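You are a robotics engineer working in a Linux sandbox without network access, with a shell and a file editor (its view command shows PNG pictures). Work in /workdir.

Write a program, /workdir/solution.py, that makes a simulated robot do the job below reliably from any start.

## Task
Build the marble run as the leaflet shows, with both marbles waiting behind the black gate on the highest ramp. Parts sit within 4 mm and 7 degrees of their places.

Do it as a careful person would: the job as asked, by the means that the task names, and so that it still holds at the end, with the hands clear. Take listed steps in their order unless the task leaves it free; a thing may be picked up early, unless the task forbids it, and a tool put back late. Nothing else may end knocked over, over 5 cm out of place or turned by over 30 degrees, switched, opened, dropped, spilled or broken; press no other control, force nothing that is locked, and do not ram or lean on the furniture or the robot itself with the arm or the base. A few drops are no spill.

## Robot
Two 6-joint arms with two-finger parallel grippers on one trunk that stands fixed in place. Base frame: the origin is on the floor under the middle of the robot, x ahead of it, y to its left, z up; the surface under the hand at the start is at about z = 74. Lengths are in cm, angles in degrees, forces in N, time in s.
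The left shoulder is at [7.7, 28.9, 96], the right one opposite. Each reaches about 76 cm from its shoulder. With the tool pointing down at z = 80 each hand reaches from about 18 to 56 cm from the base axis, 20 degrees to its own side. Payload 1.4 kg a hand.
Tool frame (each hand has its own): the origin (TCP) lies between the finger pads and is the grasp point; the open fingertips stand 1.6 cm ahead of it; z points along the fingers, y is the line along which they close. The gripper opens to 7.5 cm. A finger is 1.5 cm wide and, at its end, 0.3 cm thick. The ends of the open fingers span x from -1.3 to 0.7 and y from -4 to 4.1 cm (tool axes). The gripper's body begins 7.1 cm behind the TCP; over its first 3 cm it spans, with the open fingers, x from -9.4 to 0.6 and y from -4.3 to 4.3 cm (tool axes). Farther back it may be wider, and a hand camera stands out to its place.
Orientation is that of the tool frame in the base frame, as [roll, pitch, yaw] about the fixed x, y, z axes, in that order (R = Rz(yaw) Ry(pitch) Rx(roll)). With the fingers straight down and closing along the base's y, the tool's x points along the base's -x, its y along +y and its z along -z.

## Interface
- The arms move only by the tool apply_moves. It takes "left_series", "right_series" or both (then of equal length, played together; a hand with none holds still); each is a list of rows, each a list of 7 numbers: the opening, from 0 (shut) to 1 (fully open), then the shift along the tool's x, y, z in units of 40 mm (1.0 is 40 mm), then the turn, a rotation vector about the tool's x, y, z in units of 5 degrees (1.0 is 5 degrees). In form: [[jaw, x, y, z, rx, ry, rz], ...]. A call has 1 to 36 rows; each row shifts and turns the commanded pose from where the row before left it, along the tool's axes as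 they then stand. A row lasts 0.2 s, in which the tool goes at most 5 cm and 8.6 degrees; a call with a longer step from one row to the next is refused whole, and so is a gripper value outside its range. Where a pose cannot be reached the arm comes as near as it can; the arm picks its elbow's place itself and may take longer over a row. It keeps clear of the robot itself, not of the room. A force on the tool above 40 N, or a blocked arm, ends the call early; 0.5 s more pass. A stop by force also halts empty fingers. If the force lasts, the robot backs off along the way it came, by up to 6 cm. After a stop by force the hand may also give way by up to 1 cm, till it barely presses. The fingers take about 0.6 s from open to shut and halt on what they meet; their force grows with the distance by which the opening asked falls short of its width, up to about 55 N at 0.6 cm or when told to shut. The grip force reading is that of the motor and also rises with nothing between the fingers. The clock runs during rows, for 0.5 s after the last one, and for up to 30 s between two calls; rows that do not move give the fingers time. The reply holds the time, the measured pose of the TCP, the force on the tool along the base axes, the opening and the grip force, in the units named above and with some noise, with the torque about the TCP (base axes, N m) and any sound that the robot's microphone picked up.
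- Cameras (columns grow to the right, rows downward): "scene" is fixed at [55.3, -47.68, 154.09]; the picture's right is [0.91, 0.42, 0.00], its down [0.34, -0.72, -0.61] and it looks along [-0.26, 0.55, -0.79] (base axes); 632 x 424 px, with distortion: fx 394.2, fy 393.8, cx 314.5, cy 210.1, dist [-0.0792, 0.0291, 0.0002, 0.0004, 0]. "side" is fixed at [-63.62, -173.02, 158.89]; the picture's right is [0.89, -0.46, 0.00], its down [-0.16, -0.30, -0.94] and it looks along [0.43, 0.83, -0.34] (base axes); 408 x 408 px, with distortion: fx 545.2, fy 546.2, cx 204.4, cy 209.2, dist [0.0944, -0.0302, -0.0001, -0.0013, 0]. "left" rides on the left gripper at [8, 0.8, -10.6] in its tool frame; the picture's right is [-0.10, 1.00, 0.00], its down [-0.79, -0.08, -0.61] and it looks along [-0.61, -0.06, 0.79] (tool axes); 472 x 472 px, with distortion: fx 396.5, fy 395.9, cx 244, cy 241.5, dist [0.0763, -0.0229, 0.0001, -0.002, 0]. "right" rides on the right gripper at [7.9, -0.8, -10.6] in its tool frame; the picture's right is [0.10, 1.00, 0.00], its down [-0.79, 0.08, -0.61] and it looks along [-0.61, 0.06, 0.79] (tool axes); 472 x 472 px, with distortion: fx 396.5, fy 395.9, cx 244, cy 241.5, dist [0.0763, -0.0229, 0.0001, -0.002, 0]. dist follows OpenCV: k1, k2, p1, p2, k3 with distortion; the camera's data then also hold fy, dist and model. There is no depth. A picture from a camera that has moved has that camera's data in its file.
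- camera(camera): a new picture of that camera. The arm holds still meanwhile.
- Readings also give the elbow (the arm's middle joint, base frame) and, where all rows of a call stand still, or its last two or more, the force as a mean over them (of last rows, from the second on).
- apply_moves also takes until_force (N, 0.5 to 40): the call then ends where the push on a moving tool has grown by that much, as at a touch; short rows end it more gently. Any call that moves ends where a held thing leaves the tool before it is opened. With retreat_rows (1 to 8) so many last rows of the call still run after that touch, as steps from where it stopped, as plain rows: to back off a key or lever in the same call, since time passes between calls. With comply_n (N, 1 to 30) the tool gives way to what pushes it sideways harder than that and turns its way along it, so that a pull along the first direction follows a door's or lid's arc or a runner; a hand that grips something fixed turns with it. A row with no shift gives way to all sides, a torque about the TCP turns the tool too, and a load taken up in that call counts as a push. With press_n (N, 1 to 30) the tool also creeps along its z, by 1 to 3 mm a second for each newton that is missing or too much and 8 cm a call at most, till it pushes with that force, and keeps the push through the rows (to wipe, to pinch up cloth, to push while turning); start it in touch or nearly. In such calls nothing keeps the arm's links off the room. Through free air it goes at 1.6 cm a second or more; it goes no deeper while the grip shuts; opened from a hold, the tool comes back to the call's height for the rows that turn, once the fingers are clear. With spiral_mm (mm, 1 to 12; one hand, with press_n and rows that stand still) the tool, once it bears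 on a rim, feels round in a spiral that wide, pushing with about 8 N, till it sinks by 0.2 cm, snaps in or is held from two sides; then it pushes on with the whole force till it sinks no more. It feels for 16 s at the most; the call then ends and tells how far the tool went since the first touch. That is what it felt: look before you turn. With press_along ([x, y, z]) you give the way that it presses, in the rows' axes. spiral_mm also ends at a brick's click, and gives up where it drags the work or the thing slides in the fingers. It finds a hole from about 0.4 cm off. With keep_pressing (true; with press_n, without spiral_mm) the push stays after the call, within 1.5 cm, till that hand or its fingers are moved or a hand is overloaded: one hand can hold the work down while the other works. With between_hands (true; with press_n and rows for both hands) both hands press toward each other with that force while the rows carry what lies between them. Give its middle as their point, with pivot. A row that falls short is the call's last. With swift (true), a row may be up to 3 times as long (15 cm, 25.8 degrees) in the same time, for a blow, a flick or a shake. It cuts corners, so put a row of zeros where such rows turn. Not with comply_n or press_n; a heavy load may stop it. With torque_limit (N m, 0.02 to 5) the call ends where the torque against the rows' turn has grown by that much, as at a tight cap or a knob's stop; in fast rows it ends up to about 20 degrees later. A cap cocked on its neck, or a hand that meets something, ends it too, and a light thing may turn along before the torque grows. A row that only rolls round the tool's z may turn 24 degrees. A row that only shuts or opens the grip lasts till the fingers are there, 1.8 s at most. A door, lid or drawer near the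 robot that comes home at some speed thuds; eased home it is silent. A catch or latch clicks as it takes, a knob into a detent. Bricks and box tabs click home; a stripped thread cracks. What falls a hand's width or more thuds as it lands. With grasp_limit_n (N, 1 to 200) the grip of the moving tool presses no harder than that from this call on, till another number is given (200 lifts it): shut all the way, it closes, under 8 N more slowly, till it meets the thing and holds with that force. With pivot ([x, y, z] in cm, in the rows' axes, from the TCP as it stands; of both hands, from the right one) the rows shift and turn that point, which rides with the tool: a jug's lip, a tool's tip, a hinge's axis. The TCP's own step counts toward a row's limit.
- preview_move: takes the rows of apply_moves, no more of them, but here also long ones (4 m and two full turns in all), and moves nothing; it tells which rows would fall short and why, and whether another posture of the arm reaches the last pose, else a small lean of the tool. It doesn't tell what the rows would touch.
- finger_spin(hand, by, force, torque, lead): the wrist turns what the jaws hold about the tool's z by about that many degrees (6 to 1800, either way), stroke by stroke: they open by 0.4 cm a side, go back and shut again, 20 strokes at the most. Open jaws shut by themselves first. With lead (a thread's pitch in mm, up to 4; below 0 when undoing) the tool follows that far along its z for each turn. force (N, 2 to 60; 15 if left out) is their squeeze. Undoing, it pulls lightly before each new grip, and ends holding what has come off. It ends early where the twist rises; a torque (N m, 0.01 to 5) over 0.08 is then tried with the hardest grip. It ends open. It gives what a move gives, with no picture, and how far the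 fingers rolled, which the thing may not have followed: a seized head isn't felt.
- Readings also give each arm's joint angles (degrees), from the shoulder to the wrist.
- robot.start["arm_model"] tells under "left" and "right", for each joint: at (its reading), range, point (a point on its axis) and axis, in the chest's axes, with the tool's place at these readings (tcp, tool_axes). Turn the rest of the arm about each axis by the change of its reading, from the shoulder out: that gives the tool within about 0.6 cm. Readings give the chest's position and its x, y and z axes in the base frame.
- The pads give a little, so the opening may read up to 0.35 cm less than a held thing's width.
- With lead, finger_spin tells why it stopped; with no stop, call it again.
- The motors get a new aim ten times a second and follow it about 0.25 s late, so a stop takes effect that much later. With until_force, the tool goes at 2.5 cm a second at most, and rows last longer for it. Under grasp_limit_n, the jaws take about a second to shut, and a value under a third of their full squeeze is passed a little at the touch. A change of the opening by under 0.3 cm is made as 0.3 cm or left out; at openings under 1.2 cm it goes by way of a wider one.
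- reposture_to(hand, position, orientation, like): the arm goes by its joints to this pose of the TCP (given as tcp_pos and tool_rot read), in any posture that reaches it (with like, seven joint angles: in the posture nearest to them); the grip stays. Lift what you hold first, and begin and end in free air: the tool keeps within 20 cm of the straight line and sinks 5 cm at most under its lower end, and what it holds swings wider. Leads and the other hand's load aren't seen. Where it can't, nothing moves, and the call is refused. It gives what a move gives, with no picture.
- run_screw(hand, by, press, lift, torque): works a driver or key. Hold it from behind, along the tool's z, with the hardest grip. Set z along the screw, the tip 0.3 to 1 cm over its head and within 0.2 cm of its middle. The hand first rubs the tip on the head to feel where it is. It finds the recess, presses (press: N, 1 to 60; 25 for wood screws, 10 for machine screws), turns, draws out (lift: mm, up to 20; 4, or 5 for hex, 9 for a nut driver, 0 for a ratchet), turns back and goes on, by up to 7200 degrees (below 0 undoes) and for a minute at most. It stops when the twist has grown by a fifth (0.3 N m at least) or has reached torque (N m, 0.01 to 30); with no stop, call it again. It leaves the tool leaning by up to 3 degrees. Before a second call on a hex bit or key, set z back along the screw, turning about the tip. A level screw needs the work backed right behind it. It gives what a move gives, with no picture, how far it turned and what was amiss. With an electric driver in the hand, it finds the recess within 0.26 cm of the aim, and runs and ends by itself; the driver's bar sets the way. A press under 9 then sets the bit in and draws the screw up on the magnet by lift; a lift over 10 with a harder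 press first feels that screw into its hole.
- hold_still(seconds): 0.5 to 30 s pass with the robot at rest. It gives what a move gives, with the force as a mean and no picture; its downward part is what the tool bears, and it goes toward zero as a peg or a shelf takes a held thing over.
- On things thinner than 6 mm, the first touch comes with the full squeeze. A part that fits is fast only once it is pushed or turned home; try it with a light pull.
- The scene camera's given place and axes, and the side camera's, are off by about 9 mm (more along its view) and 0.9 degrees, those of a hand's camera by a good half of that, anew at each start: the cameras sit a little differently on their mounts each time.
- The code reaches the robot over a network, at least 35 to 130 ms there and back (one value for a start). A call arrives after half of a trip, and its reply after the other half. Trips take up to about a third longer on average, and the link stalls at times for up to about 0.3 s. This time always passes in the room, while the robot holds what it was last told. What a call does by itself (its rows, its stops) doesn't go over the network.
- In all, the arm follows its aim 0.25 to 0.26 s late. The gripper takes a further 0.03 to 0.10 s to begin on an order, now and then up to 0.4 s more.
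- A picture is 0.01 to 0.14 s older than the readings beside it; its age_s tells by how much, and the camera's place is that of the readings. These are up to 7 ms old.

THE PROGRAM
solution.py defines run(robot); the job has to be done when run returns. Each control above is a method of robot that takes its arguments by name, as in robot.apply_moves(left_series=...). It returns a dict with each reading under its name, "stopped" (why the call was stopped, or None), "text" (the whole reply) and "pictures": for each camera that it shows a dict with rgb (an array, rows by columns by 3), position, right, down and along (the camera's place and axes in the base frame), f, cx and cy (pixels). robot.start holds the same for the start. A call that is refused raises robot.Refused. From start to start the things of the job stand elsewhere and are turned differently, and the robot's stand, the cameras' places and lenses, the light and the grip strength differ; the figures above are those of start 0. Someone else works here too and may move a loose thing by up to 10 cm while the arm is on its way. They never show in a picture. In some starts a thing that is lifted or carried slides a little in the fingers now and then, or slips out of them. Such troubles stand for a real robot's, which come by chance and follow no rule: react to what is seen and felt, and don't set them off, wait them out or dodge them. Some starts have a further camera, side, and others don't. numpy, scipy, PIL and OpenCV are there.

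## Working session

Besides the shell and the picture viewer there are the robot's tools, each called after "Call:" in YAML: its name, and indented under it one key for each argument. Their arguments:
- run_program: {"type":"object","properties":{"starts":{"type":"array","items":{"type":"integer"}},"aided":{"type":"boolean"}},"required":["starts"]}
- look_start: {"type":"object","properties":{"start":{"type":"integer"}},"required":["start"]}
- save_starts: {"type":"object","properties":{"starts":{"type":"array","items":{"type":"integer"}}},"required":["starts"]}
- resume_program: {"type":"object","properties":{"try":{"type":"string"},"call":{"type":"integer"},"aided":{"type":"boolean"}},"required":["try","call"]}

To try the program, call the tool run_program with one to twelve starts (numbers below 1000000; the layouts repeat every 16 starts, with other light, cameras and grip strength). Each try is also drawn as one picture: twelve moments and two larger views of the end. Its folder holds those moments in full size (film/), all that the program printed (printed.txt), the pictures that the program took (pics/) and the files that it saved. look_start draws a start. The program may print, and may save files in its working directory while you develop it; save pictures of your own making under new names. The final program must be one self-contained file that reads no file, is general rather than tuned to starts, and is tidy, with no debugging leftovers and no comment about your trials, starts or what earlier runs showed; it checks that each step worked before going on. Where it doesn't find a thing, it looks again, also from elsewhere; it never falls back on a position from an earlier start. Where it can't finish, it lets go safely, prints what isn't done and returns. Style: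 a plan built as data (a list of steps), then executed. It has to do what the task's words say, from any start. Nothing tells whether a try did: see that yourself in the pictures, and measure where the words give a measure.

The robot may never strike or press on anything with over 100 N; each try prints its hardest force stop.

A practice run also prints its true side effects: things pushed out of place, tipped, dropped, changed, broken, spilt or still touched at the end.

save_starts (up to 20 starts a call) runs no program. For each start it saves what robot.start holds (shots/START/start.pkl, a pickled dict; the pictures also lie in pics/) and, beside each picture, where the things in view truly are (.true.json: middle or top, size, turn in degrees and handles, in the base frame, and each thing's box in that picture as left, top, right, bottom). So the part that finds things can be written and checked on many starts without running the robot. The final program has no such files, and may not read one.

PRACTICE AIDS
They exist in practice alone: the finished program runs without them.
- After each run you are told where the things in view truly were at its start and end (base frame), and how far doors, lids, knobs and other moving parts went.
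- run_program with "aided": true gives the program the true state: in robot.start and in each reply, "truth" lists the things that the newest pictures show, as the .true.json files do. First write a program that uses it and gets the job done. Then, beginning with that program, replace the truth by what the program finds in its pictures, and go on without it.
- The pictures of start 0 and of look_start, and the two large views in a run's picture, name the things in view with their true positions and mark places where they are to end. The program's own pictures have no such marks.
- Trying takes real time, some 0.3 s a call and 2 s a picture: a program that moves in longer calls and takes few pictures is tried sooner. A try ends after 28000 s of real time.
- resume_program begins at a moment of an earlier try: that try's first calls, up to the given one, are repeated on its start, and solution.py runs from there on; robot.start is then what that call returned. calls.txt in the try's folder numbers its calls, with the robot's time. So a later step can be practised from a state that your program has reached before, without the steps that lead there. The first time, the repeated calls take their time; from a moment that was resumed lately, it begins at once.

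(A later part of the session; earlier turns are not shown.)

Call:
run_program:
  starts: [505703,731853,332730,195358,506193,497092,186274,61366,270229,25568]

```text
start 505703: the program ran to its end; ended at 1569 s after 883 calls; force stops 0; side effects: none; picture: runs/062_start505703/film.png
truly, at the start (base frame, cm): marble run base middle [37.7, -8.2, 75.5], turned -23.0 degrees; catch cup middle [31.3, -30.5, 76.3], turned -3.0 degrees; red post middle [43.6, -28.9, 83.2], turned -77.0 degrees; wooden ramp middle [22.5, 18.3, 78.4], turned -92.0 degrees; yellow post middle [45.3, -36.2, 81.4], turned -77.0 degrees; wooden ramp middle [28.9, 18.1, 78.4], turned -92.0 degrees; green post middle [37.7, -30.2, 79.6], turned -77.0 degrees; wooden ramp middle [35.3, 17.9, 78.4], turned -92.0 degrees; blue post middle [39.5, -37.5, 77.8], turned -77.0 degrees; wooden ramp middle [41.7, 17.6, 78.4], turned -92.0 degrees; start gate middle [32.4, -40.3, 76.7], turned -77.0 degrees; glass marble middle [23.2, -33.2, 76.3], turned -77.0 degrees; glass marble middle [26.8, -40.0, 76.1], turned -37.0 degrees; ramp board middle [31.3, 18.0, 75.6], turned -92.0 degrees; post board middle [33.8, -35.3, 75.1], turned -77.0 degrees; marble run leaflet middle [68.3, -11.7, 87.3], turned -90.0 degrees
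truly, at the end (base frame, cm): marble run base middle [37.7, -8.2, 75.5], turned -23.0 degrees; catch cup middle [45.9, -4.5, 78.0], turned -132.0 degrees; red post middle [41.0, -3.1, 82.9], turned -23.0 degrees; wooden ramp middle [42.6, -12.0, 81.6], turned 67.0 degrees; yellow post middle [32.6, -4.9, 81.1], turned 67.0 degrees; wooden ramp middle [33.9, -13.1, 85.2], turned -23.0 degrees; green post middle [34.5, -13.3, 79.3], turned -23.0 degrees; wooden ramp middle [32.8, -4.4, 88.8], turned -113.0 degrees; blue post middle [42.9, -11.5, 77.5], turned -23.0 degrees; wooden ramp middle [41.6, -3.3, 92.4], turned 157.0 degrees; start gate middle [38.3, -2.0, 93.4], turned -23.0 degrees; glass marble middle [42.0, -3.3, 93.3], turned 74.0 degrees; glass marble middle [39.6, -2.8, 93.0], turned 114.0 degrees
gate: the gate does not go in
first marble: the way to the marble is not as planned
The marble run is built.

start 731853: the program ran to its end; ended at 935 s after 456 calls; force stops 0; side effects: none; picture: runs/062_start731853/film.png
truly, at the start (base frame, cm): marble run base middle [39.9, -3.1, 75.5], turned -92.0 degrees; catch cup middle [36.0, -32.4, 76.3], turned -90.0 degrees; red post middle [49.5, -31.9, 83.2], turned -90.0 degrees; wooden ramp middle [28.9, 21.3, 78.4], turned -93.0 degrees; yellow post middle [49.6, -39.4, 81.4], turned -90.0 degrees; wooden ramp middle [35.3, 21.1, 78.4], turned -93.0 degrees; green post middle [43.5, -31.9, 79.6], turned -90.0 degrees; wooden ramp middle [41.7, 20.8, 78.4], turned -93.0 degrees; blue post middle [43.6, -39.4, 77.8], turned -90.0 degrees; wooden ramp middle [49.6, 24.1, 78.1], turned 73.0 degrees; start gate middle [36.1, -40.4, 76.7], turned -90.0 degrees; glass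 marble middle [28.3, -19.3, 75.2], turned -36.0 degrees; glass marble middle [28.8, -38.5, 76.3], turned -90.0 degrees; ramp board middle [37.7, 21.0, 75.6], turned -93.0 degrees; post board middle [38.6, -35.9, 75.1], turned -90.0 degrees
truly, at the end (base frame, cm): marble run base middle [39.9, -3.1, 75.5], turned -92.0 degrees; catch cup middle [46.3, -9.4, 78.0], turned 104.0 degrees; red post middle [45.8, -4.3, 82.9], turned -92.0 degrees; wooden ramp middle [33.9, -1.3, 85.2], turned -91.0 degrees; yellow post middle [41.1, 2.9, 81.1], turned -2.0 degrees; wooden ramp middle [41.7, 2.8, 88.8], turned 178.0 degrees; green post middle [33.9, -1.9, 79.3], turned -92.0 degrees; wooden ramp middle [45.8, -4.9, 92.4], turned 88.0 degrees; blue post middle [38.7, -9.1, 77.5], turned -92.0 degrees; wooden ramp middle [38.1, -9.1, 81.6], turned -2.0 degrees; start gate middle [46.0, -1.4, 93.4], turned 88.0 degrees; glass marble middle [45.8, -5.4, 93.3], turned 96.0 degrees; glass marble middle [46.2, -2.9, 93.0], turned 116.0 degrees
The marble run is built.

start 332730: the program ran to its end; ended at 1031 s after 435 calls; force stops 0; side effects: none; picture: runs/062_start332730/film.png
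truly, at the start (base frame, cm): marble run base middle [36.5, -6.6, 75.5], turned 151.0 degrees; catch cup middle [33.0, -29.3, 76.3], turned 46.0 degrees; red post middle [45.5, -31.0, 83.2], turned -90.0 degrees; wooden ramp middle [27.2, 22.1, 78.4], turned -94.0 degrees; yellow post middle [45.5, -38.5, 81.4], turned -90.0 degrees; wooden ramp middle [33.5, 21.6, 78.4], turned -94.0 degrees; green post middle [39.5, -31.0, 79.6], turned -90.0 degrees; wooden ramp middle [39.9, 21.2, 78.4], turned -94.0 degrees; blue post middle [36.4, -40.7, 77.8], turned -149.0 degrees; wooden ramp middle [46.3, 20.7, 78.4], turned -94.0 degrees; start gate middle [32.0, -39.5, 76.7], turned -90.0 degrees; glass marble middle [25.0, -23.2, 75.2], turned -8.0 degrees; glass marble middle [22.7, -35.7, 76.1], turned 11.0 degrees; post board middle [34.5, -35.0, 75.1], turned -90.0 degrees; ramp board middle [35.9, 21.5, 75.6], turned -94.0 degrees; marble run leaflet middle [68.2, -8.1, 87.3], turned -101.0 degrees
truly, at the end (base frame, cm): marble run base middle [36.5, -6.6, 75.5], turned 151.0 degrees; catch cup middle [28.0, -9.4, 78.0], turned -29.0 degrees; red post middle [32.7, -11.3, 82.9], turned 61.0 degrees; wooden ramp middle [32.1, -2.2, 81.6], turned -120.0 degrees; yellow post middle [41.2, -10.4, 81.1], turned -29.0 degrees; wooden ramp middle [40.9, -2.1, 85.2], turned 151.0 degrees; green post middle [40.3, -1.8, 79.3], turned -29.0 degrees; wooden ramp middle [40.9, -10.9, 88.8], turned 61.0 degrees; blue post middle [31.8, -2.7, 77.5], turned -29.0 degrees; wooden ramp middle [32.1, -11.0, 92.4], turned -29.0 degrees; start gate middle [35.2, -12.7, 93.4], turned -29.0 degrees; glass marble middle [31.8, -10.7, 93.3], turned 141.0 degrees; glass marble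 middle [34.0, -11.8, 93.0], turned 126.0 degrees
truly, parts that move: kit box lid flap turns from 90 (shut) to 0 (open) degrees: 0 at the start, 0 to 0 on the way, 0 at the end
gate: the gate is not where it was
The marble run is built.

start 195358: the program ran to its end; ended at 1149 s after 533 calls; force stops 0; side effects: none; picture: runs/062_start195358/film.png
truly, at the start (base frame, cm): marble run base middle [47.4, 8.7, 75.5], turned -37.0 degrees; catch cup middle [41.8, -15.8, 76.3], turned -101.0 degrees; red post middle [55.1, -17.8, 83.2], turned -101.0 degrees; wooden ramp middle [35.9, 35.4, 78.4], turned -85.0 degrees; yellow post middle [53.7, -25.2, 81.4], turned -101.0 degrees; wooden ramp middle [42.3, 36.0, 78.4], turned -85.0 degrees; green post middle [49.3, -16.7, 79.6], turned -101.0 degrees; wooden ramp middle [48.6, 36.6, 78.4], turned -85.0 degrees; blue post middle [47.8, -24.0, 77.8], turned -101.0 degrees; wooden ramp middle [66.3, 40.2, 75.5], turned -87.0 degrees; start gate middle [40.3, -23.6, 76.7], turned -101.0 degrees; glass marble middle [36.7, -10.8, 76.1], turned -38.0 degrees; glass marble middle [34.6, -22.5, 76.1], turned 53.0 degrees; ramp board middle [44.6, 36.2, 75.6], turned -85.0 degrees; post board middle [43.6, -19.7, 75.1], turned -101.0 degrees
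truly, at the end (base frame, cm): marble run base middle [40.6, 10.4, 75.5], turned -40.0 degrees; catch cup middle [49.5, 11.5, 78.0], turned -66.0 degrees; red post middle [45.2, 14.4, 82.9], turned -40.0 degrees; wooden ramp middle [45.7, 14.0, 92.4], turned 141.0 degrees; yellow post middle [36.7, 15.0, 81.1], turned -40.0 degrees; wooden ramp middle [37.0, 15.5, 88.8], turned -130.0 degrees; green post middle [36.0, 6.4, 79.3], turned -40.0 degrees; wooden ramp middle [35.5, 6.8, 85.2], turned -40.0 degrees; blue post middle [44.6, 5.8, 77.5], turned -40.0 degrees; wooden ramp middle [44.2, 5.3, 81.6], turned 50.0 degrees; start gate middle [43.0, 16.2, 93.4], turned -39.0 degrees; glass marble middle [45.8, 13.4, 93.3], turned 87.0 degrees; glass marble middle [44.2, 15.4, 93.0], turned 97.0 degrees
the left hand does not find the base where it seemed to be
The marble run is built.

start 506193: the program ran to its end; ended at 1063 s after 546 calls; force stops 0; side effects: none; picture: runs/062_start506193/film.png
truly, at the start (base frame, cm): marble run base middle [38.0, 2.0, 75.5], turned 46.0 degrees; catch cup middle [35.7, -20.8, 76.3], turned -91.0 degrees; red post middle [49.2, -20.6, 83.2], turned -91.0 degrees; wooden ramp middle [32.4, 27.8, 78.4], turned -90.0 degrees; yellow post middle [49.0, -28.1, 81.4], turned -91.0 degrees; wooden ramp middle [38.8, 27.8, 78.4], turned -90.0 degrees; green post middle [43.2, -20.5, 79.6], turned -91.0 degrees; wooden ramp middle [45.2, 27.8, 78.4], turned -90.0 degrees; blue post middle [43.0, -28.0, 77.8], turned -91.0 degrees; wooden ramp middle [51.6, 27.8, 78.4], turned -90.0 degrees; start gate middle [35.5, -28.8, 76.7], turned -91.0 degrees; glass marble middle [27.6, -16.6, 76.1],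 turned 42.0 degrees; glass marble middle [28.2, -26.7, 76.3], turned -91.0 degrees; post board middle [38.1, -24.4, 75.1], turned -91.0 degrees; ramp board middle [41.2, 27.8, 75.6], turned -90.0 degrees
truly, at the end (base frame, cm): marble run base middle [38.0, 2.0, 75.5], turned 46.0 degrees; catch cup middle [37.4, 10.9, 78.0], turned -45.0 degrees; red post middle [34.4, 6.9, 82.9], turned -44.0 degrees; wooden ramp middle [43.3, 5.2, 81.6], turned 136.0 degrees; yellow post middle [33.1, -1.6, 81.1], turned 46.0 degrees; wooden ramp middle [34.8, 7.3, 92.4], turned -134.0 degrees; green post middle [41.6, -2.9, 79.3], turned -44.0 degrees; wooden ramp middle [32.7, -1.2, 88.8], turned -44.0 degrees; blue post middle [42.9, 5.6, 77.5], turned -44.0 degrees; wooden ramp middle [41.2, -3.3, 85.2], turned 46.0 degrees; start gate middle [32.4, 4.8, 93.4], turned 46.0 degrees; glass marble middle [35.1, 7.7, 93.3], turned -123.0 degrees; glass marble middle [33.4, 5.9, 93.0], turned -43.0 degrees
The marble run is built.

start 497092: the program ran to its end; ended at 2516 s after 1905 calls; force stops 0; side effects: none; picture: runs/062_start497092/film.png
truly, at the start (base frame, cm): marble run base middle [42.1, -7.0, 75.5], turned -71.0 degrees; catch cup middle [36.4, -31.7, 76.3], turned 124.0 degrees; red post middle [48.8, -32.4, 83.2], turned -91.0 degrees; wooden ramp middle [32.2, 23.0, 78.4], turned -101.0 degrees; yellow post middle [48.7, -39.9, 81.4], turned -91.0 degrees; wooden ramp middle [38.5, 21.7, 78.4], turned -101.0 degrees; green post middle [42.8, -32.3, 79.6], turned -91.0 degrees; wooden ramp middle [44.6, 15.8, 78.1], turned -96.0 degrees; blue post middle [42.7, -39.8, 77.8], turned -91.0 degrees; wooden ramp middle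 [51.1, 19.3, 78.4], turned -101.0 degrees; start gate middle [35.1, -40.6, 76.7], turned -91.0 degrees; glass marble middle [28.0, -31.5, 76.3], turned -91.0 degrees; glass marble middle [27.9, -38.5, 76.3], turned -91.0 degrees; post board middle [37.7, -36.2, 75.1], turned -91.0 degrees; ramp board middle [40.9, 21.3, 75.6], turned -101.0 degrees; marble run leaflet middle [72.3, -13.2, 87.3], turned -77.0 degrees
truly, at the end (base frame, cm): marble run base middle [42.1, -7.0, 75.5], turned -71.0 degrees; catch cup middle [50.4, -10.6, 78.0], turned 124.0 degrees; red post middle [48.1, -6.1, 82.9], turned -71.0 degrees; wooden ramp middle [42.6, -13.2, 81.6], turned 19.0 degrees; yellow post middle [41.2, -1.0, 81.1], turned 19.0 degrees; wooden ramp middle [36.0, -7.5, 85.2], turned -71.0 degrees; green post middle [36.1, -8.0, 79.3], turned -71.0 degrees; wooden ramp middle [48.4, -6.6, 92.4], turned 109.0 degrees; blue post middle [43.1, -13.0, 77.5], turned -71.0 degrees; wooden ramp middle [41.8, -0.8, 88.8], turned -161.0 degrees; start gate middle [47.3, -3.3, 93.4], turned -71.0 degrees; glass marble middle [48.6, -7.0, 93.3], turned -114.0 degrees; glass marble middle [47.7, -4.7, 93.0], turned 134.0 degrees
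gate: the gate does not go in
gate: the gate does not go in
gate: the gate does not go in
gate: the gate was not gripped as meant
gate: the gate was not gripped as meant
The marble run is built.

start 186274: the program ran to its end; ended at 1009 s after 504 calls; force stops 0; side effects: none; picture: runs/062_start186274/film.png
truly, at the start (base frame, cm): marble run base middle [44.0, 4.0, 75.5], turned 153.0 degrees; catch cup middle [41.0, -21.9, 76.3], turned -90.0 degrees; red post middle [54.5, -21.4, 83.2], turned -90.0 degrees; wooden ramp middle [34.5, 29.4, 78.4], turned -93.0 degrees; yellow post middle [54.5, -28.9, 81.4], turned -90.0 degrees; wooden ramp middle [40.9, 29.1, 78.4], turned -93.0 degrees; green post middle [48.5, -21.4, 79.6], turned -90.0 degrees; wooden ramp middle [47.2, 28.7, 78.4], turned -93.0 degrees; blue post middle [48.5, -28.9, 77.8], turned -90.0 degrees; wooden ramp middle [53.6, 28.4, 78.4], turned -93.0 degrees; start gate middle [41.0, -29.9, 76.7], turned -90.0 degrees; glass marble middle [29.3, -14.5, 75.2], turned 56.0 degrees; glass marble middle [33.7, -27.9, 76.3], turned -90.0 degrees; ramp board middle [43.3, 28.9, 75.6], turned -93.0 degrees; post board middle [43.5, -25.4, 75.1], turned -90.0 degrees
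truly, at the end (base frame, cm): marble run base middle [44.0, 4.0, 75.5], turned 153.0 degrees; catch cup middle [35.6, 0.8, 78.0], turned -162.0 degrees; red post middle [40.4, -0.9, 82.9], turned -27.0 degrees; wooden ramp middle [39.4, 8.2, 81.6], turned -117.0 degrees; yellow post middle [48.9, 0.4, 81.1], turned -27.0 degrees; wooden ramp middle [48.2, 8.6, 85.2], turned 153.0 degrees; green post middle [47.6, 8.9, 79.3], turned -27.0 degrees; wooden ramp middle [48.6, -0.2, 88.8], turned 63.0 degrees; blue post middle [39.1, 7.6, 77.5], turned -117.0 degrees; wooden ramp middle [39.8, -0.6, 92.4], turned -27.0 degrees; start gate middle [42.9, -2.2, 93.4], turned -27.0 degrees; glass marble middle [39.4, -0.4, 93.3], turned 44.0 degrees; glass marble middle [41.5, -1.8, 93.0], turned 151.0 degrees
blue post: the way to the blue post is not as planned
The marble run is built.

start 61366: the program ran to its end; ended at 1064 s after 548 calls; force stops 0; side effects: none; picture: runs/062_start61366/film.png
truly, at the start (base frame, cm): marble run base middle [41.9, -6.1, 75.5], turned -143.0 degrees; catch cup middle [42.0, -31.5, 76.3], turned -90.0 degrees; red post middle [55.5, -31.0, 83.2], turned -90.0 degrees; wooden ramp middle [36.4, 21.5, 78.4], turned -90.0 degrees; yellow post middle [55.5, -38.5, 81.4], turned -90.0 degrees; wooden ramp middle [42.8, 21.5, 78.4], turned -90.0 degrees; green post middle [49.5, -31.0, 79.6], turned -90.0 degrees; wooden ramp middle [49.2, 21.4, 78.4], turned -90.0 degrees; blue post middle [49.5, -38.5, 77.8], turned -90.0 degrees; wooden ramp middle [55.6, 21.4, 78.4], turned -90.0 degrees; start gate middle [42.0, -39.5, 76.7], turned -90.0 degrees; glass marble middle [32.3, -23.6, 75.2], turned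 131.0 degrees; glass marble middle [36.1, -35.7, 76.1], turned -37.0 degrees; post board middle [44.5, -35.0, 75.1], turned -90.0 degrees; ramp board middle [45.2, 21.5, 75.6], turned -90.0 degrees
truly, at the end (base frame, cm): marble run base middle [41.9, -6.1, 75.5], turned -143.0 degrees; catch cup middle [41.0, -15.1, 78.0], turned 53.0 degrees; red post middle [44.7, -11.5, 82.9], turned -53.0 degrees; wooden ramp middle [36.1, -8.5, 81.6], turned -53.0 degrees; yellow post middle [47.3, -3.3, 81.1], turned -53.0 degrees; wooden ramp middle [39.6, -0.4, 85.2], turned -142.0 degrees; green post middle [39.1, -0.8, 79.3], turned 38.0 degrees; wooden ramp middle [47.7, -3.8, 88.8], turned 127.0 degrees; blue post middle [36.5, -9.0, 77.5], turned -53.0 degrees; wooden ramp middle [44.3, -11.9, 92.4], turned 37.0 degrees; start gate middle [47.0, -9.8, 93.4], turned 37.0 degrees; glass marble middle [43.9, -12.2, 93.3], turned -62.0 degrees; glass marble middle [45.9, -10.7, 93.0], turned -87.0 degrees
The marble run is built.

start 270229: the program ran to its end; ended at 1160 s after 586 calls; force stops 0; side effects: none; picture: runs/062_start270229/film.png
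truly, at the start (base frame, cm): marble run base middle [34.1, 2.8, 75.5], turned 60.0 degrees; catch cup middle [32.3, -20.5, 76.3], turned -102.0 degrees; red post middle [45.6, -22.9, 83.2], turned -102.0 degrees; wooden ramp middle [24.5, 27.6, 78.4], turned -83.0 degrees; yellow post middle [44.0, -30.2, 81.4], turned -102.0 degrees; wooden ramp middle [30.9, 28.4, 78.4], turned -83.0 degrees; green post middle [39.8, -21.6, 79.6], turned -102.0 degrees; wooden ramp middle [37.2, 29.2, 78.4], turned -83.0 degrees; blue post middle [38.6, -25.4, 77.8], turned -14.0 degrees; wooden ramp middle [43.6, 30.0, 78.4], turned -83.0 degrees; start gate middle [30.6, -28.3, 76.7], turned -102.0 degrees; glass marble middle [25.4, -17.9, 76.3], turned -102.0 degrees; glass marble middle [23.9, -24.7, 76.3], turned -102.0 degrees; post board middle [34.0, -24.4, 75.1], turned -102.0 degrees; ramp board middle [33.2, 28.7, 75.6], turned -83.0 degrees; marble run leaflet middle [70.2, 0.6, 87.3], turned -80.0 degrees
truly, at the end (base frame, cm): marble run base middle [34.1, 2.8, 75.5], turned 60.0 degrees; catch cup middle [31.3, 11.4, 78.0], turned 108.0 degrees; red post middle [29.3, 6.6, 82.9], turned -30.0 degrees; wooden ramp middle [29.7, 7.2, 92.4], turned -121.0 degrees; yellow post middle [30.2, -1.9, 81.1], turned -30.0 degrees; wooden ramp middle [29.7, -1.6, 88.8], turned -30.0 degrees; green post middle [38.8, -1.0, 79.3], turned -30.0 degrees; wooden ramp middle [38.5, -1.5, 85.2], turned 60.0 degrees; blue post middle [37.9, 7.5, 77.5], turned -120.0 degrees; wooden ramp middle [38.5, 7.2, 81.6], turned 150.0 degrees; start gate middle [27.8, 4.2, 93.4], turned -121.0 degrees; glass marble middle [29.8, 7.6, 93.3], turned -19.0 degrees; glass marble middle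 [28.6, 5.5, 93.0], turned -167.0 degrees
ramp on the yellow post: the ramp has slid in the fingers
The marble run is built.

start 25568: the program ran to its end; ended at 988 s after 436 calls; force stops 0; side effects: none; picture: runs/062_start25568/film.png
truly, at the start (base frame, cm): marble run base middle [41.3, -2.3, 75.5], turned -94.0 degrees; catch cup middle [31.9, -22.5, 76.3], turned -93.0 degrees; red post middle [45.4, -22.8, 83.2], turned -93.0 degrees; wooden ramp middle [24.0, 22.4, 78.4], turned -71.0 degrees; yellow post middle [45.0, -30.3, 81.4], turned -93.0 degrees; wooden ramp middle [30.1, 24.5, 78.4], turned -71.0 degrees; green post middle [39.4, -22.4, 79.6], turned -93.0 degrees; wooden ramp middle [36.1, 26.6, 78.4], turned -71.0 degrees; blue post middle [35.7, -30.2, 77.8], turned 119.0 degrees; wooden ramp middle [43.7, 23.7, 78.1], turned -68.0 degrees; start gate middle [31.5, -30.5, 76.7], turned -93.0 degrees; glass marble middle [21.9, -11.6, 75.2], turned 93.0 degrees; glass marble middle [24.3, -28.1, 76.3], turned -93.0 degrees; post board middle [34.2, -26.2, 75.1], turned -93.0 degrees; ramp board middle [32.3, 25.3, 75.6], turned -71.0 degrees; marble run leaflet middle [66.9, 4.3, 87.3], turned -95.0 degrees
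truly, at the end (base frame, cm): marble run base middle [41.3, -2.3, 75.5], turned -94.0 degrees; catch cup middle [47.4, -8.7, 78.0], turned 98.0 degrees; red post middle [47.2, -3.7, 82.9], turned -94.0 degrees; wooden ramp middle [47.2, -4.3, 92.4], turned 86.0 degrees; yellow post middle [42.7, 3.6, 81.1], turned -4.0 degrees; wooden ramp middle [35.4, -0.3, 85.2], turned -94.0 degrees; green post middle [35.4, -0.9, 79.3], turned -94.0 degrees; wooden ramp middle [39.3, -8.2, 81.6], turned -4.0 degrees; blue post middle [39.9, -8.2, 77.5], turned 176.0 degrees; wooden ramp middle [43.3, 3.6, 88.8], turned 176.0 degrees; start gate middle [47.4, -0.8, 93.4], turned -94.0 degrees; glass marble middle [47.1, -4.8, 93.3], turned -169.0 degrees; glass marble middle [47.7, -2.3, 93.0], turned 24.0 degrees
The marble run is built.
```

```bash
cd /workdir && cmp solution.py tmp/final_062.py && cmp solution.py runs/062_start25568/solution.py && echo "same file"; cat score.py; python3 score.py - <<'EOF'
505703 | 37.7 -8.2 -23 | 45.9 -4.5 78.0 | 41.0 -3.1 82.9 32.6 -4.9 81.1 34.5 -13.3 79.3 42.9 -11.5 77.5 | 42.6 -12.0 81.6 67 33.9 -13.1 85.2 -23 32.8 -4.4 88.8 -113 41.6 -3.3 92.4 157 | 38.3 -2.0 93.4 -23 | 42.0 -3.3 93.3 39.6 -2.8 93.0
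731853 | 39.9 -3.1 -92 | 46.3 -9.4 78.0 | 45.8 -4.3 82.9 41.1 2.9 81.1 33.9 -1.9 79.3 38.7 -9.1 77.5 | 33.9 -1.3 85.2 -91 41.7 2.8 88.8 178 45.8 -4.9 92.4 88 38.1 -9.1 81.6 -2 | 46.0 -1.4 93.4 88 | 45.8 -5.4 93.3 46.2 -2.9 93.0
332730 | 36.5 -6.6 151 | 28.0 -9.4 78.0 | 32.7 -11.3 82.9 41.2 -10.4 81.1 40.3 -1.8 79.3 31.8 -2.7 77.5 | 32.1 -2.2 81.6 -120 40.9 -2.1 85.2 151 40.9 -10.9 88.8 61 32.1 -11.0 92.4 -29 | 35.2 -12.7 93.4 -29 | 31.8 -10.7 93.3 34.0 -11.8 93.0
195358 | 40.6 10.4 -40 | 49.5 11.5 78.0 | 45.2 14.4 82.9 36.7 15.0 81.1 36.0 6.4 79.3 44.6 5.8 77.5 | 45.7 14.0 92.4 141 37.0 15.5 88.8 -130 35.5 6.8 85.2 -40 44.2 5.3 81.6 50 | 43.0 16.2 93.4 -39 | 45.8 13.4 93.3 44.2 15.4 93.0
506193 | 38.0 2.0 46 | 37.4 10.9 78.0 | 34.4 6.9 82.9 33.1 -1.6 81.1 41.6 -2.9 79.3 42.9 5.6 77.5 | 43.3 5.2 81.6 136 34.8 7.3 92.4 -134 32.7 -1.2 88.8 -44 41.2 -3.3 85.2 46 | 32.4 4.8 93.4 46 | 35.1 7.7 93.3 33.4 5.9 93.0
497092 | 42.1 -7.0 -71 | 50.4 -10.6 78.0 | 48.1 -6.1 82.9 41.2 -1.0 81.1 36.1 -8.0 79.3 43.1 -13.0 77.5 | 42.6 -13.2 81.6 19 36.0 -7.5 85.2 -71 48.4 -6.6 92.4 109 41.8 -0.8 88.8 -161 | 47.3 -3.3 93.4 -71 | 48.6 -7.0 93.3 47.7 -4.7 93.0
186274 | 44.0 4.0 153 | 35.6 0.8 78.0 | 40.4 -0.9 82.9 48.9 0.4 81.1 47.6 8.9 79.3 39.1 7.6 77.5 | 39.4 8.2 81.6 -117 48.2 8.6 85.2 153 48.6 -0.2 88.8 63 39.8 -0.6 92.4 -27 | 42.9 -2.2 93.4 -27 | 39.4 -0.4 93.3 41.5 -1.8 93.0
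61366 | 41.9 -6.1 -143 | 41.0 -15.1 78.0 | 44.7 -11.5 82.9 47.3 -3.3 81.1 39.1 -0.8 79.3 36.5 -9.0 77.5 | 36.1 -8.5 81.6 -53 39.6 -0.4 85.2 -142 47.7 -3.8 88.8 127 44.3 -11.9 92.4 37 | 47.0 -9.8 93.4 37 | 43.9 -12.2 93.3 45.9 -10.7 93.0
270229 | 34.1 2.8 60 | 31.3 11.4 78.0 | 29.3 6.6 82.9 30.2 -1.9 81.1 38.8 -1.0 79.3 37.9 7.5 77.5 | 29.7 7.2 92.4 -121 29.7 -1.6 88.8 -30 38.5 -1.5 85.2 60 38.5 7.2 81.6 150 | 27.8 4.2 93.4 -121 | 29.8 7.6 93.3 28.6 5.5 93.0
25568 | 41.3 -2.3 -94 | 47.4 -8.7 78.0 | 47.2 -3.7 82.9 42.7 3.6 81.1 35.4 -0.9 79.3 39.9 -8.2 77.5 | 47.2 -4.3 92.4 86 35.4 -0.3 85.2 -94 39.3 -8.2 81.6 -4 43.3 3.6 88.8 176 | 47.4 -0.8 93.4 -94 | 47.1 -4.8 93.3 47.7 -2.3 93.0
EOF
```

```text
same file
"""score.py RUN...: end errors (mm, deg) from the last truths of aided runs; with '-' from compact lines on stdin:
   id | bx by byaw | cup x y z | posts x y z (any order) | ramps x y z yaw | gate x y z yaw | marbles x y z"""
import sys,glob,pickle,numpy as np
NOM={'cup':[(6,6.6,78.0,None)],'post':[(6,-1,77.5,None),(-1,-6,79.3,None),(-6,1,81.1,None),(1,6,82.9,None)],
     'ramp':[(6,-1.6,81.6,90),(-1.6,-6,85.2,0),(-6,1.6,88.8,-90),(1.6,6,92.4,180)],'gate':[(-1.84,6,93.4,0)],'marble':[(-0.4,6,93.0,None),(2.08,6,93.35,None)]}
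def report(tag,base,things):
    a=np.radians(base[2]); R=np.array([[np.cos(a),np.sin(a)],[-np.sin(a),np.cos(a)]]); out=[]; worst=0
    for k,noms in NOM.items():
        e=[]
        for n in noms:
            c=[(np.linalg.norm(np.r_[R@(np.array(t[:2])-base[:2]),t[2]]-n[:3]),t) for t in things.get(k,[])]
            if not c: e.append('?'); continue
            d,t=min(c,key=lambda x:x[0]); s='%.1f'%(10*d); worst=max(worst,d)
            if n[3] is not None: s+='/%.0f'%abs((t[3]-base[2]-n[3]+90)%180-90 if k=='gate' else (t[3]-base[2]-n[3]+180)%360-180)
            if len(t)>4 and k not in('marble',) and t[4]>1: s+='t%d'%t[4]
            e.append(s)
        out.append(k+' '+' '.join(e))
    print(tag,'| '.join(out),'WORST %.1f'%(10*worst))
if sys.argv[1]=='-':
    for l in sys.stdin:
        p=[x.split() for x in l.split('|')]; f=lambda x,n:np.array(x,float).reshape(-1,n).tolist()
        report(p[0][0],np.array(p[1],float),dict(cup=f(p[2],3),post=f(p[3],3),ramp=f(p[4],4),gate=f(p[5],4),marble=f(p[6],3)))
else:
  for r in sys.argv[1:]:
    for d in sorted(glob.glob(f'/workdir/runs/{r}*')):
        D=pickle.load(open(d+'/dev.pkl','rb')); things={}; base=None
        for n in sorted(D['shots'])[::-1][:8]:
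            new={}
            for t in D['shots'][n]['truth']:
                k=t['name'].split()[-1]
                if k=='base' and base is None: base=np.r_[t['centre'][:2],t['yaw']]
                if k in NOM and all(np.linalg.norm(np.array(o[:3])-t['centre'])>1.5 for o in things.get(k,[])): new.setdefault(k,[]).append([*t['centre'],t['yaw'],t['tilt']])
            for k in new: things.setdefault(k,[]).extend(new[k])
        report(d.split('/')[-1],base,things)
505703 cup 1.0| post 0.8 0.7 0.5 0.5| ramp 0.2/0 0.2/0 0.2/0 0.8/0| gate 0.7/0| marble 2.9 2.0 WORST 2.9
731853 cup 0.7| post 0.4 0.4 0.4 0.6| ramp 0.6/0 0.6/1 0.4/0 0.4/0| gate 0.8/0| marble 2.9 0.6 WORST 2.9
332730 cup 0.8| post 1.3 0.4 0.7 0.7| ramp 1.2/1 1.0/0 0.7/0 1.2/0| gate 0.4/0| marble 2.5 1.5 WORST 2.5
195358 cup 1.2| post 0.5 0.5 0.6 0.5| ramp 0.4/0 0.4/0 0.4/0 0.4/1| gate 0.5/1| marble 1.5 3.6 WORST 3.6
506193 cup 0.2| post 0.2 0.2 0.2 0.2| ramp 0.2/0 0.2/0 0.2/0 0.2/0| gate 0.4/0| marble 0.2 0.7 WORST 0.7
497092 cup 1.3| post 0.1 0.1 1.1 1.1| ramp 0.6/0 1.1/0 1.4/0 1.1/0| gate 1.3/0| marble 0.7 1.6 WORST 1.6
186274 cup 0.7| post 0.2 0.2 0.2 0.2| ramp 0.5/0 0.5/0 0.5/0 0.5/0| gate 0.2/0| marble 3.0 0.5 WORST 3.0
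61366 cup 1.4| post 0.9 0.9 0.1 0.1| ramp 0.8/0 0.6/1 0.6/0 0.8/0| gate 0.3/0| marble 0.9 0.9 WORST 1.4
270229 cup 1.3| post 0.7 0.7 0.3 1.2| ramp 0.1/0 0.9/0 0.1/0 0.1/1| gate 1.8/1| marble 1.1 1.5 WORST 1.8
25568 cup 0.8| post 0.2 0.2 0.2 0.2| ramp 0.3/0 0.3/0 0.3/0 0.3/0| gate 0.8/0| marble 3.9 0.6 WORST 3.9
```

View /workdir/runs/062_start497092/film.png

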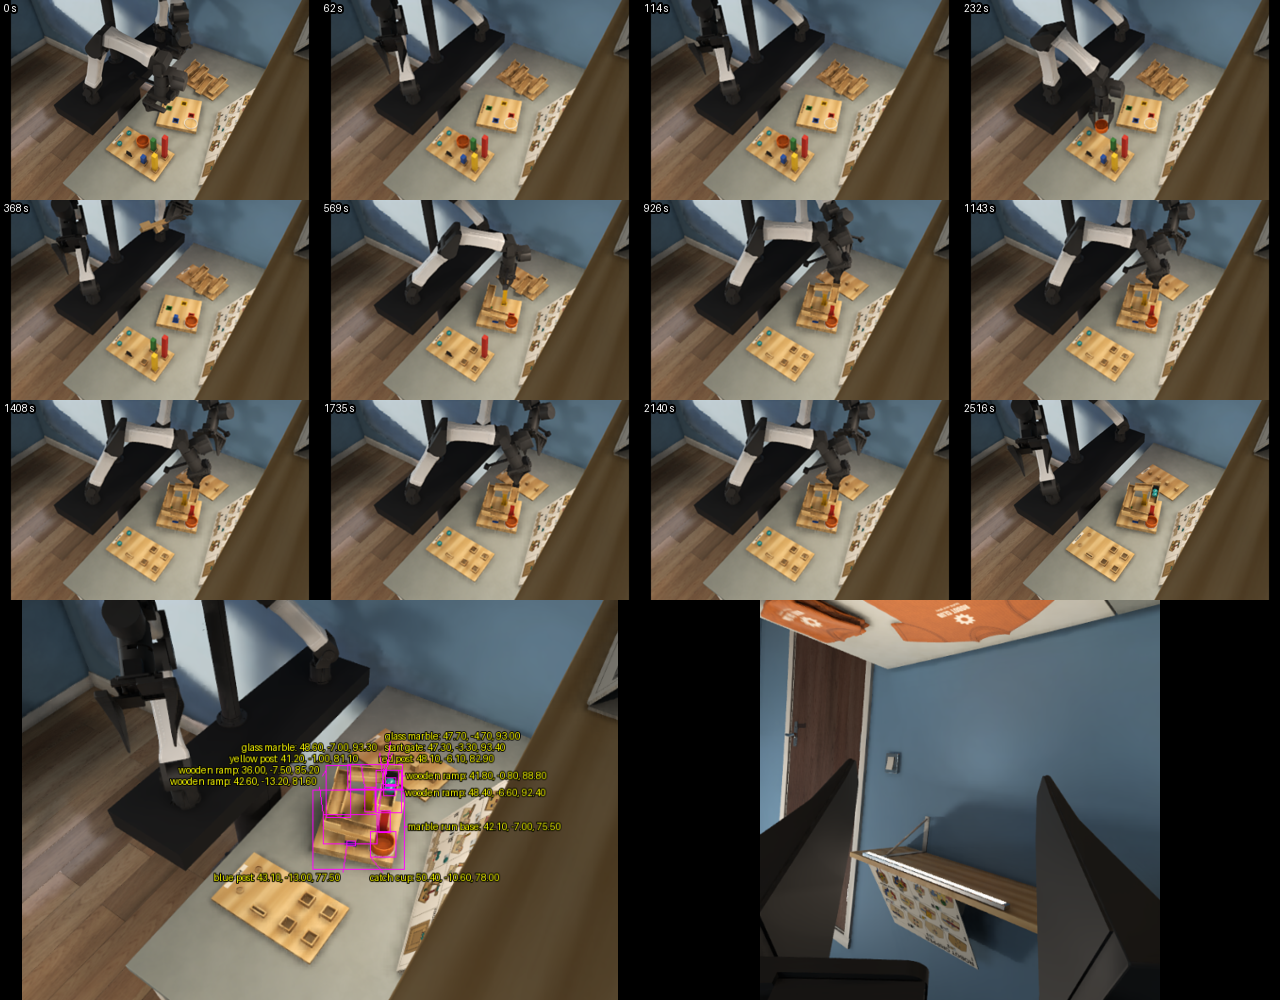

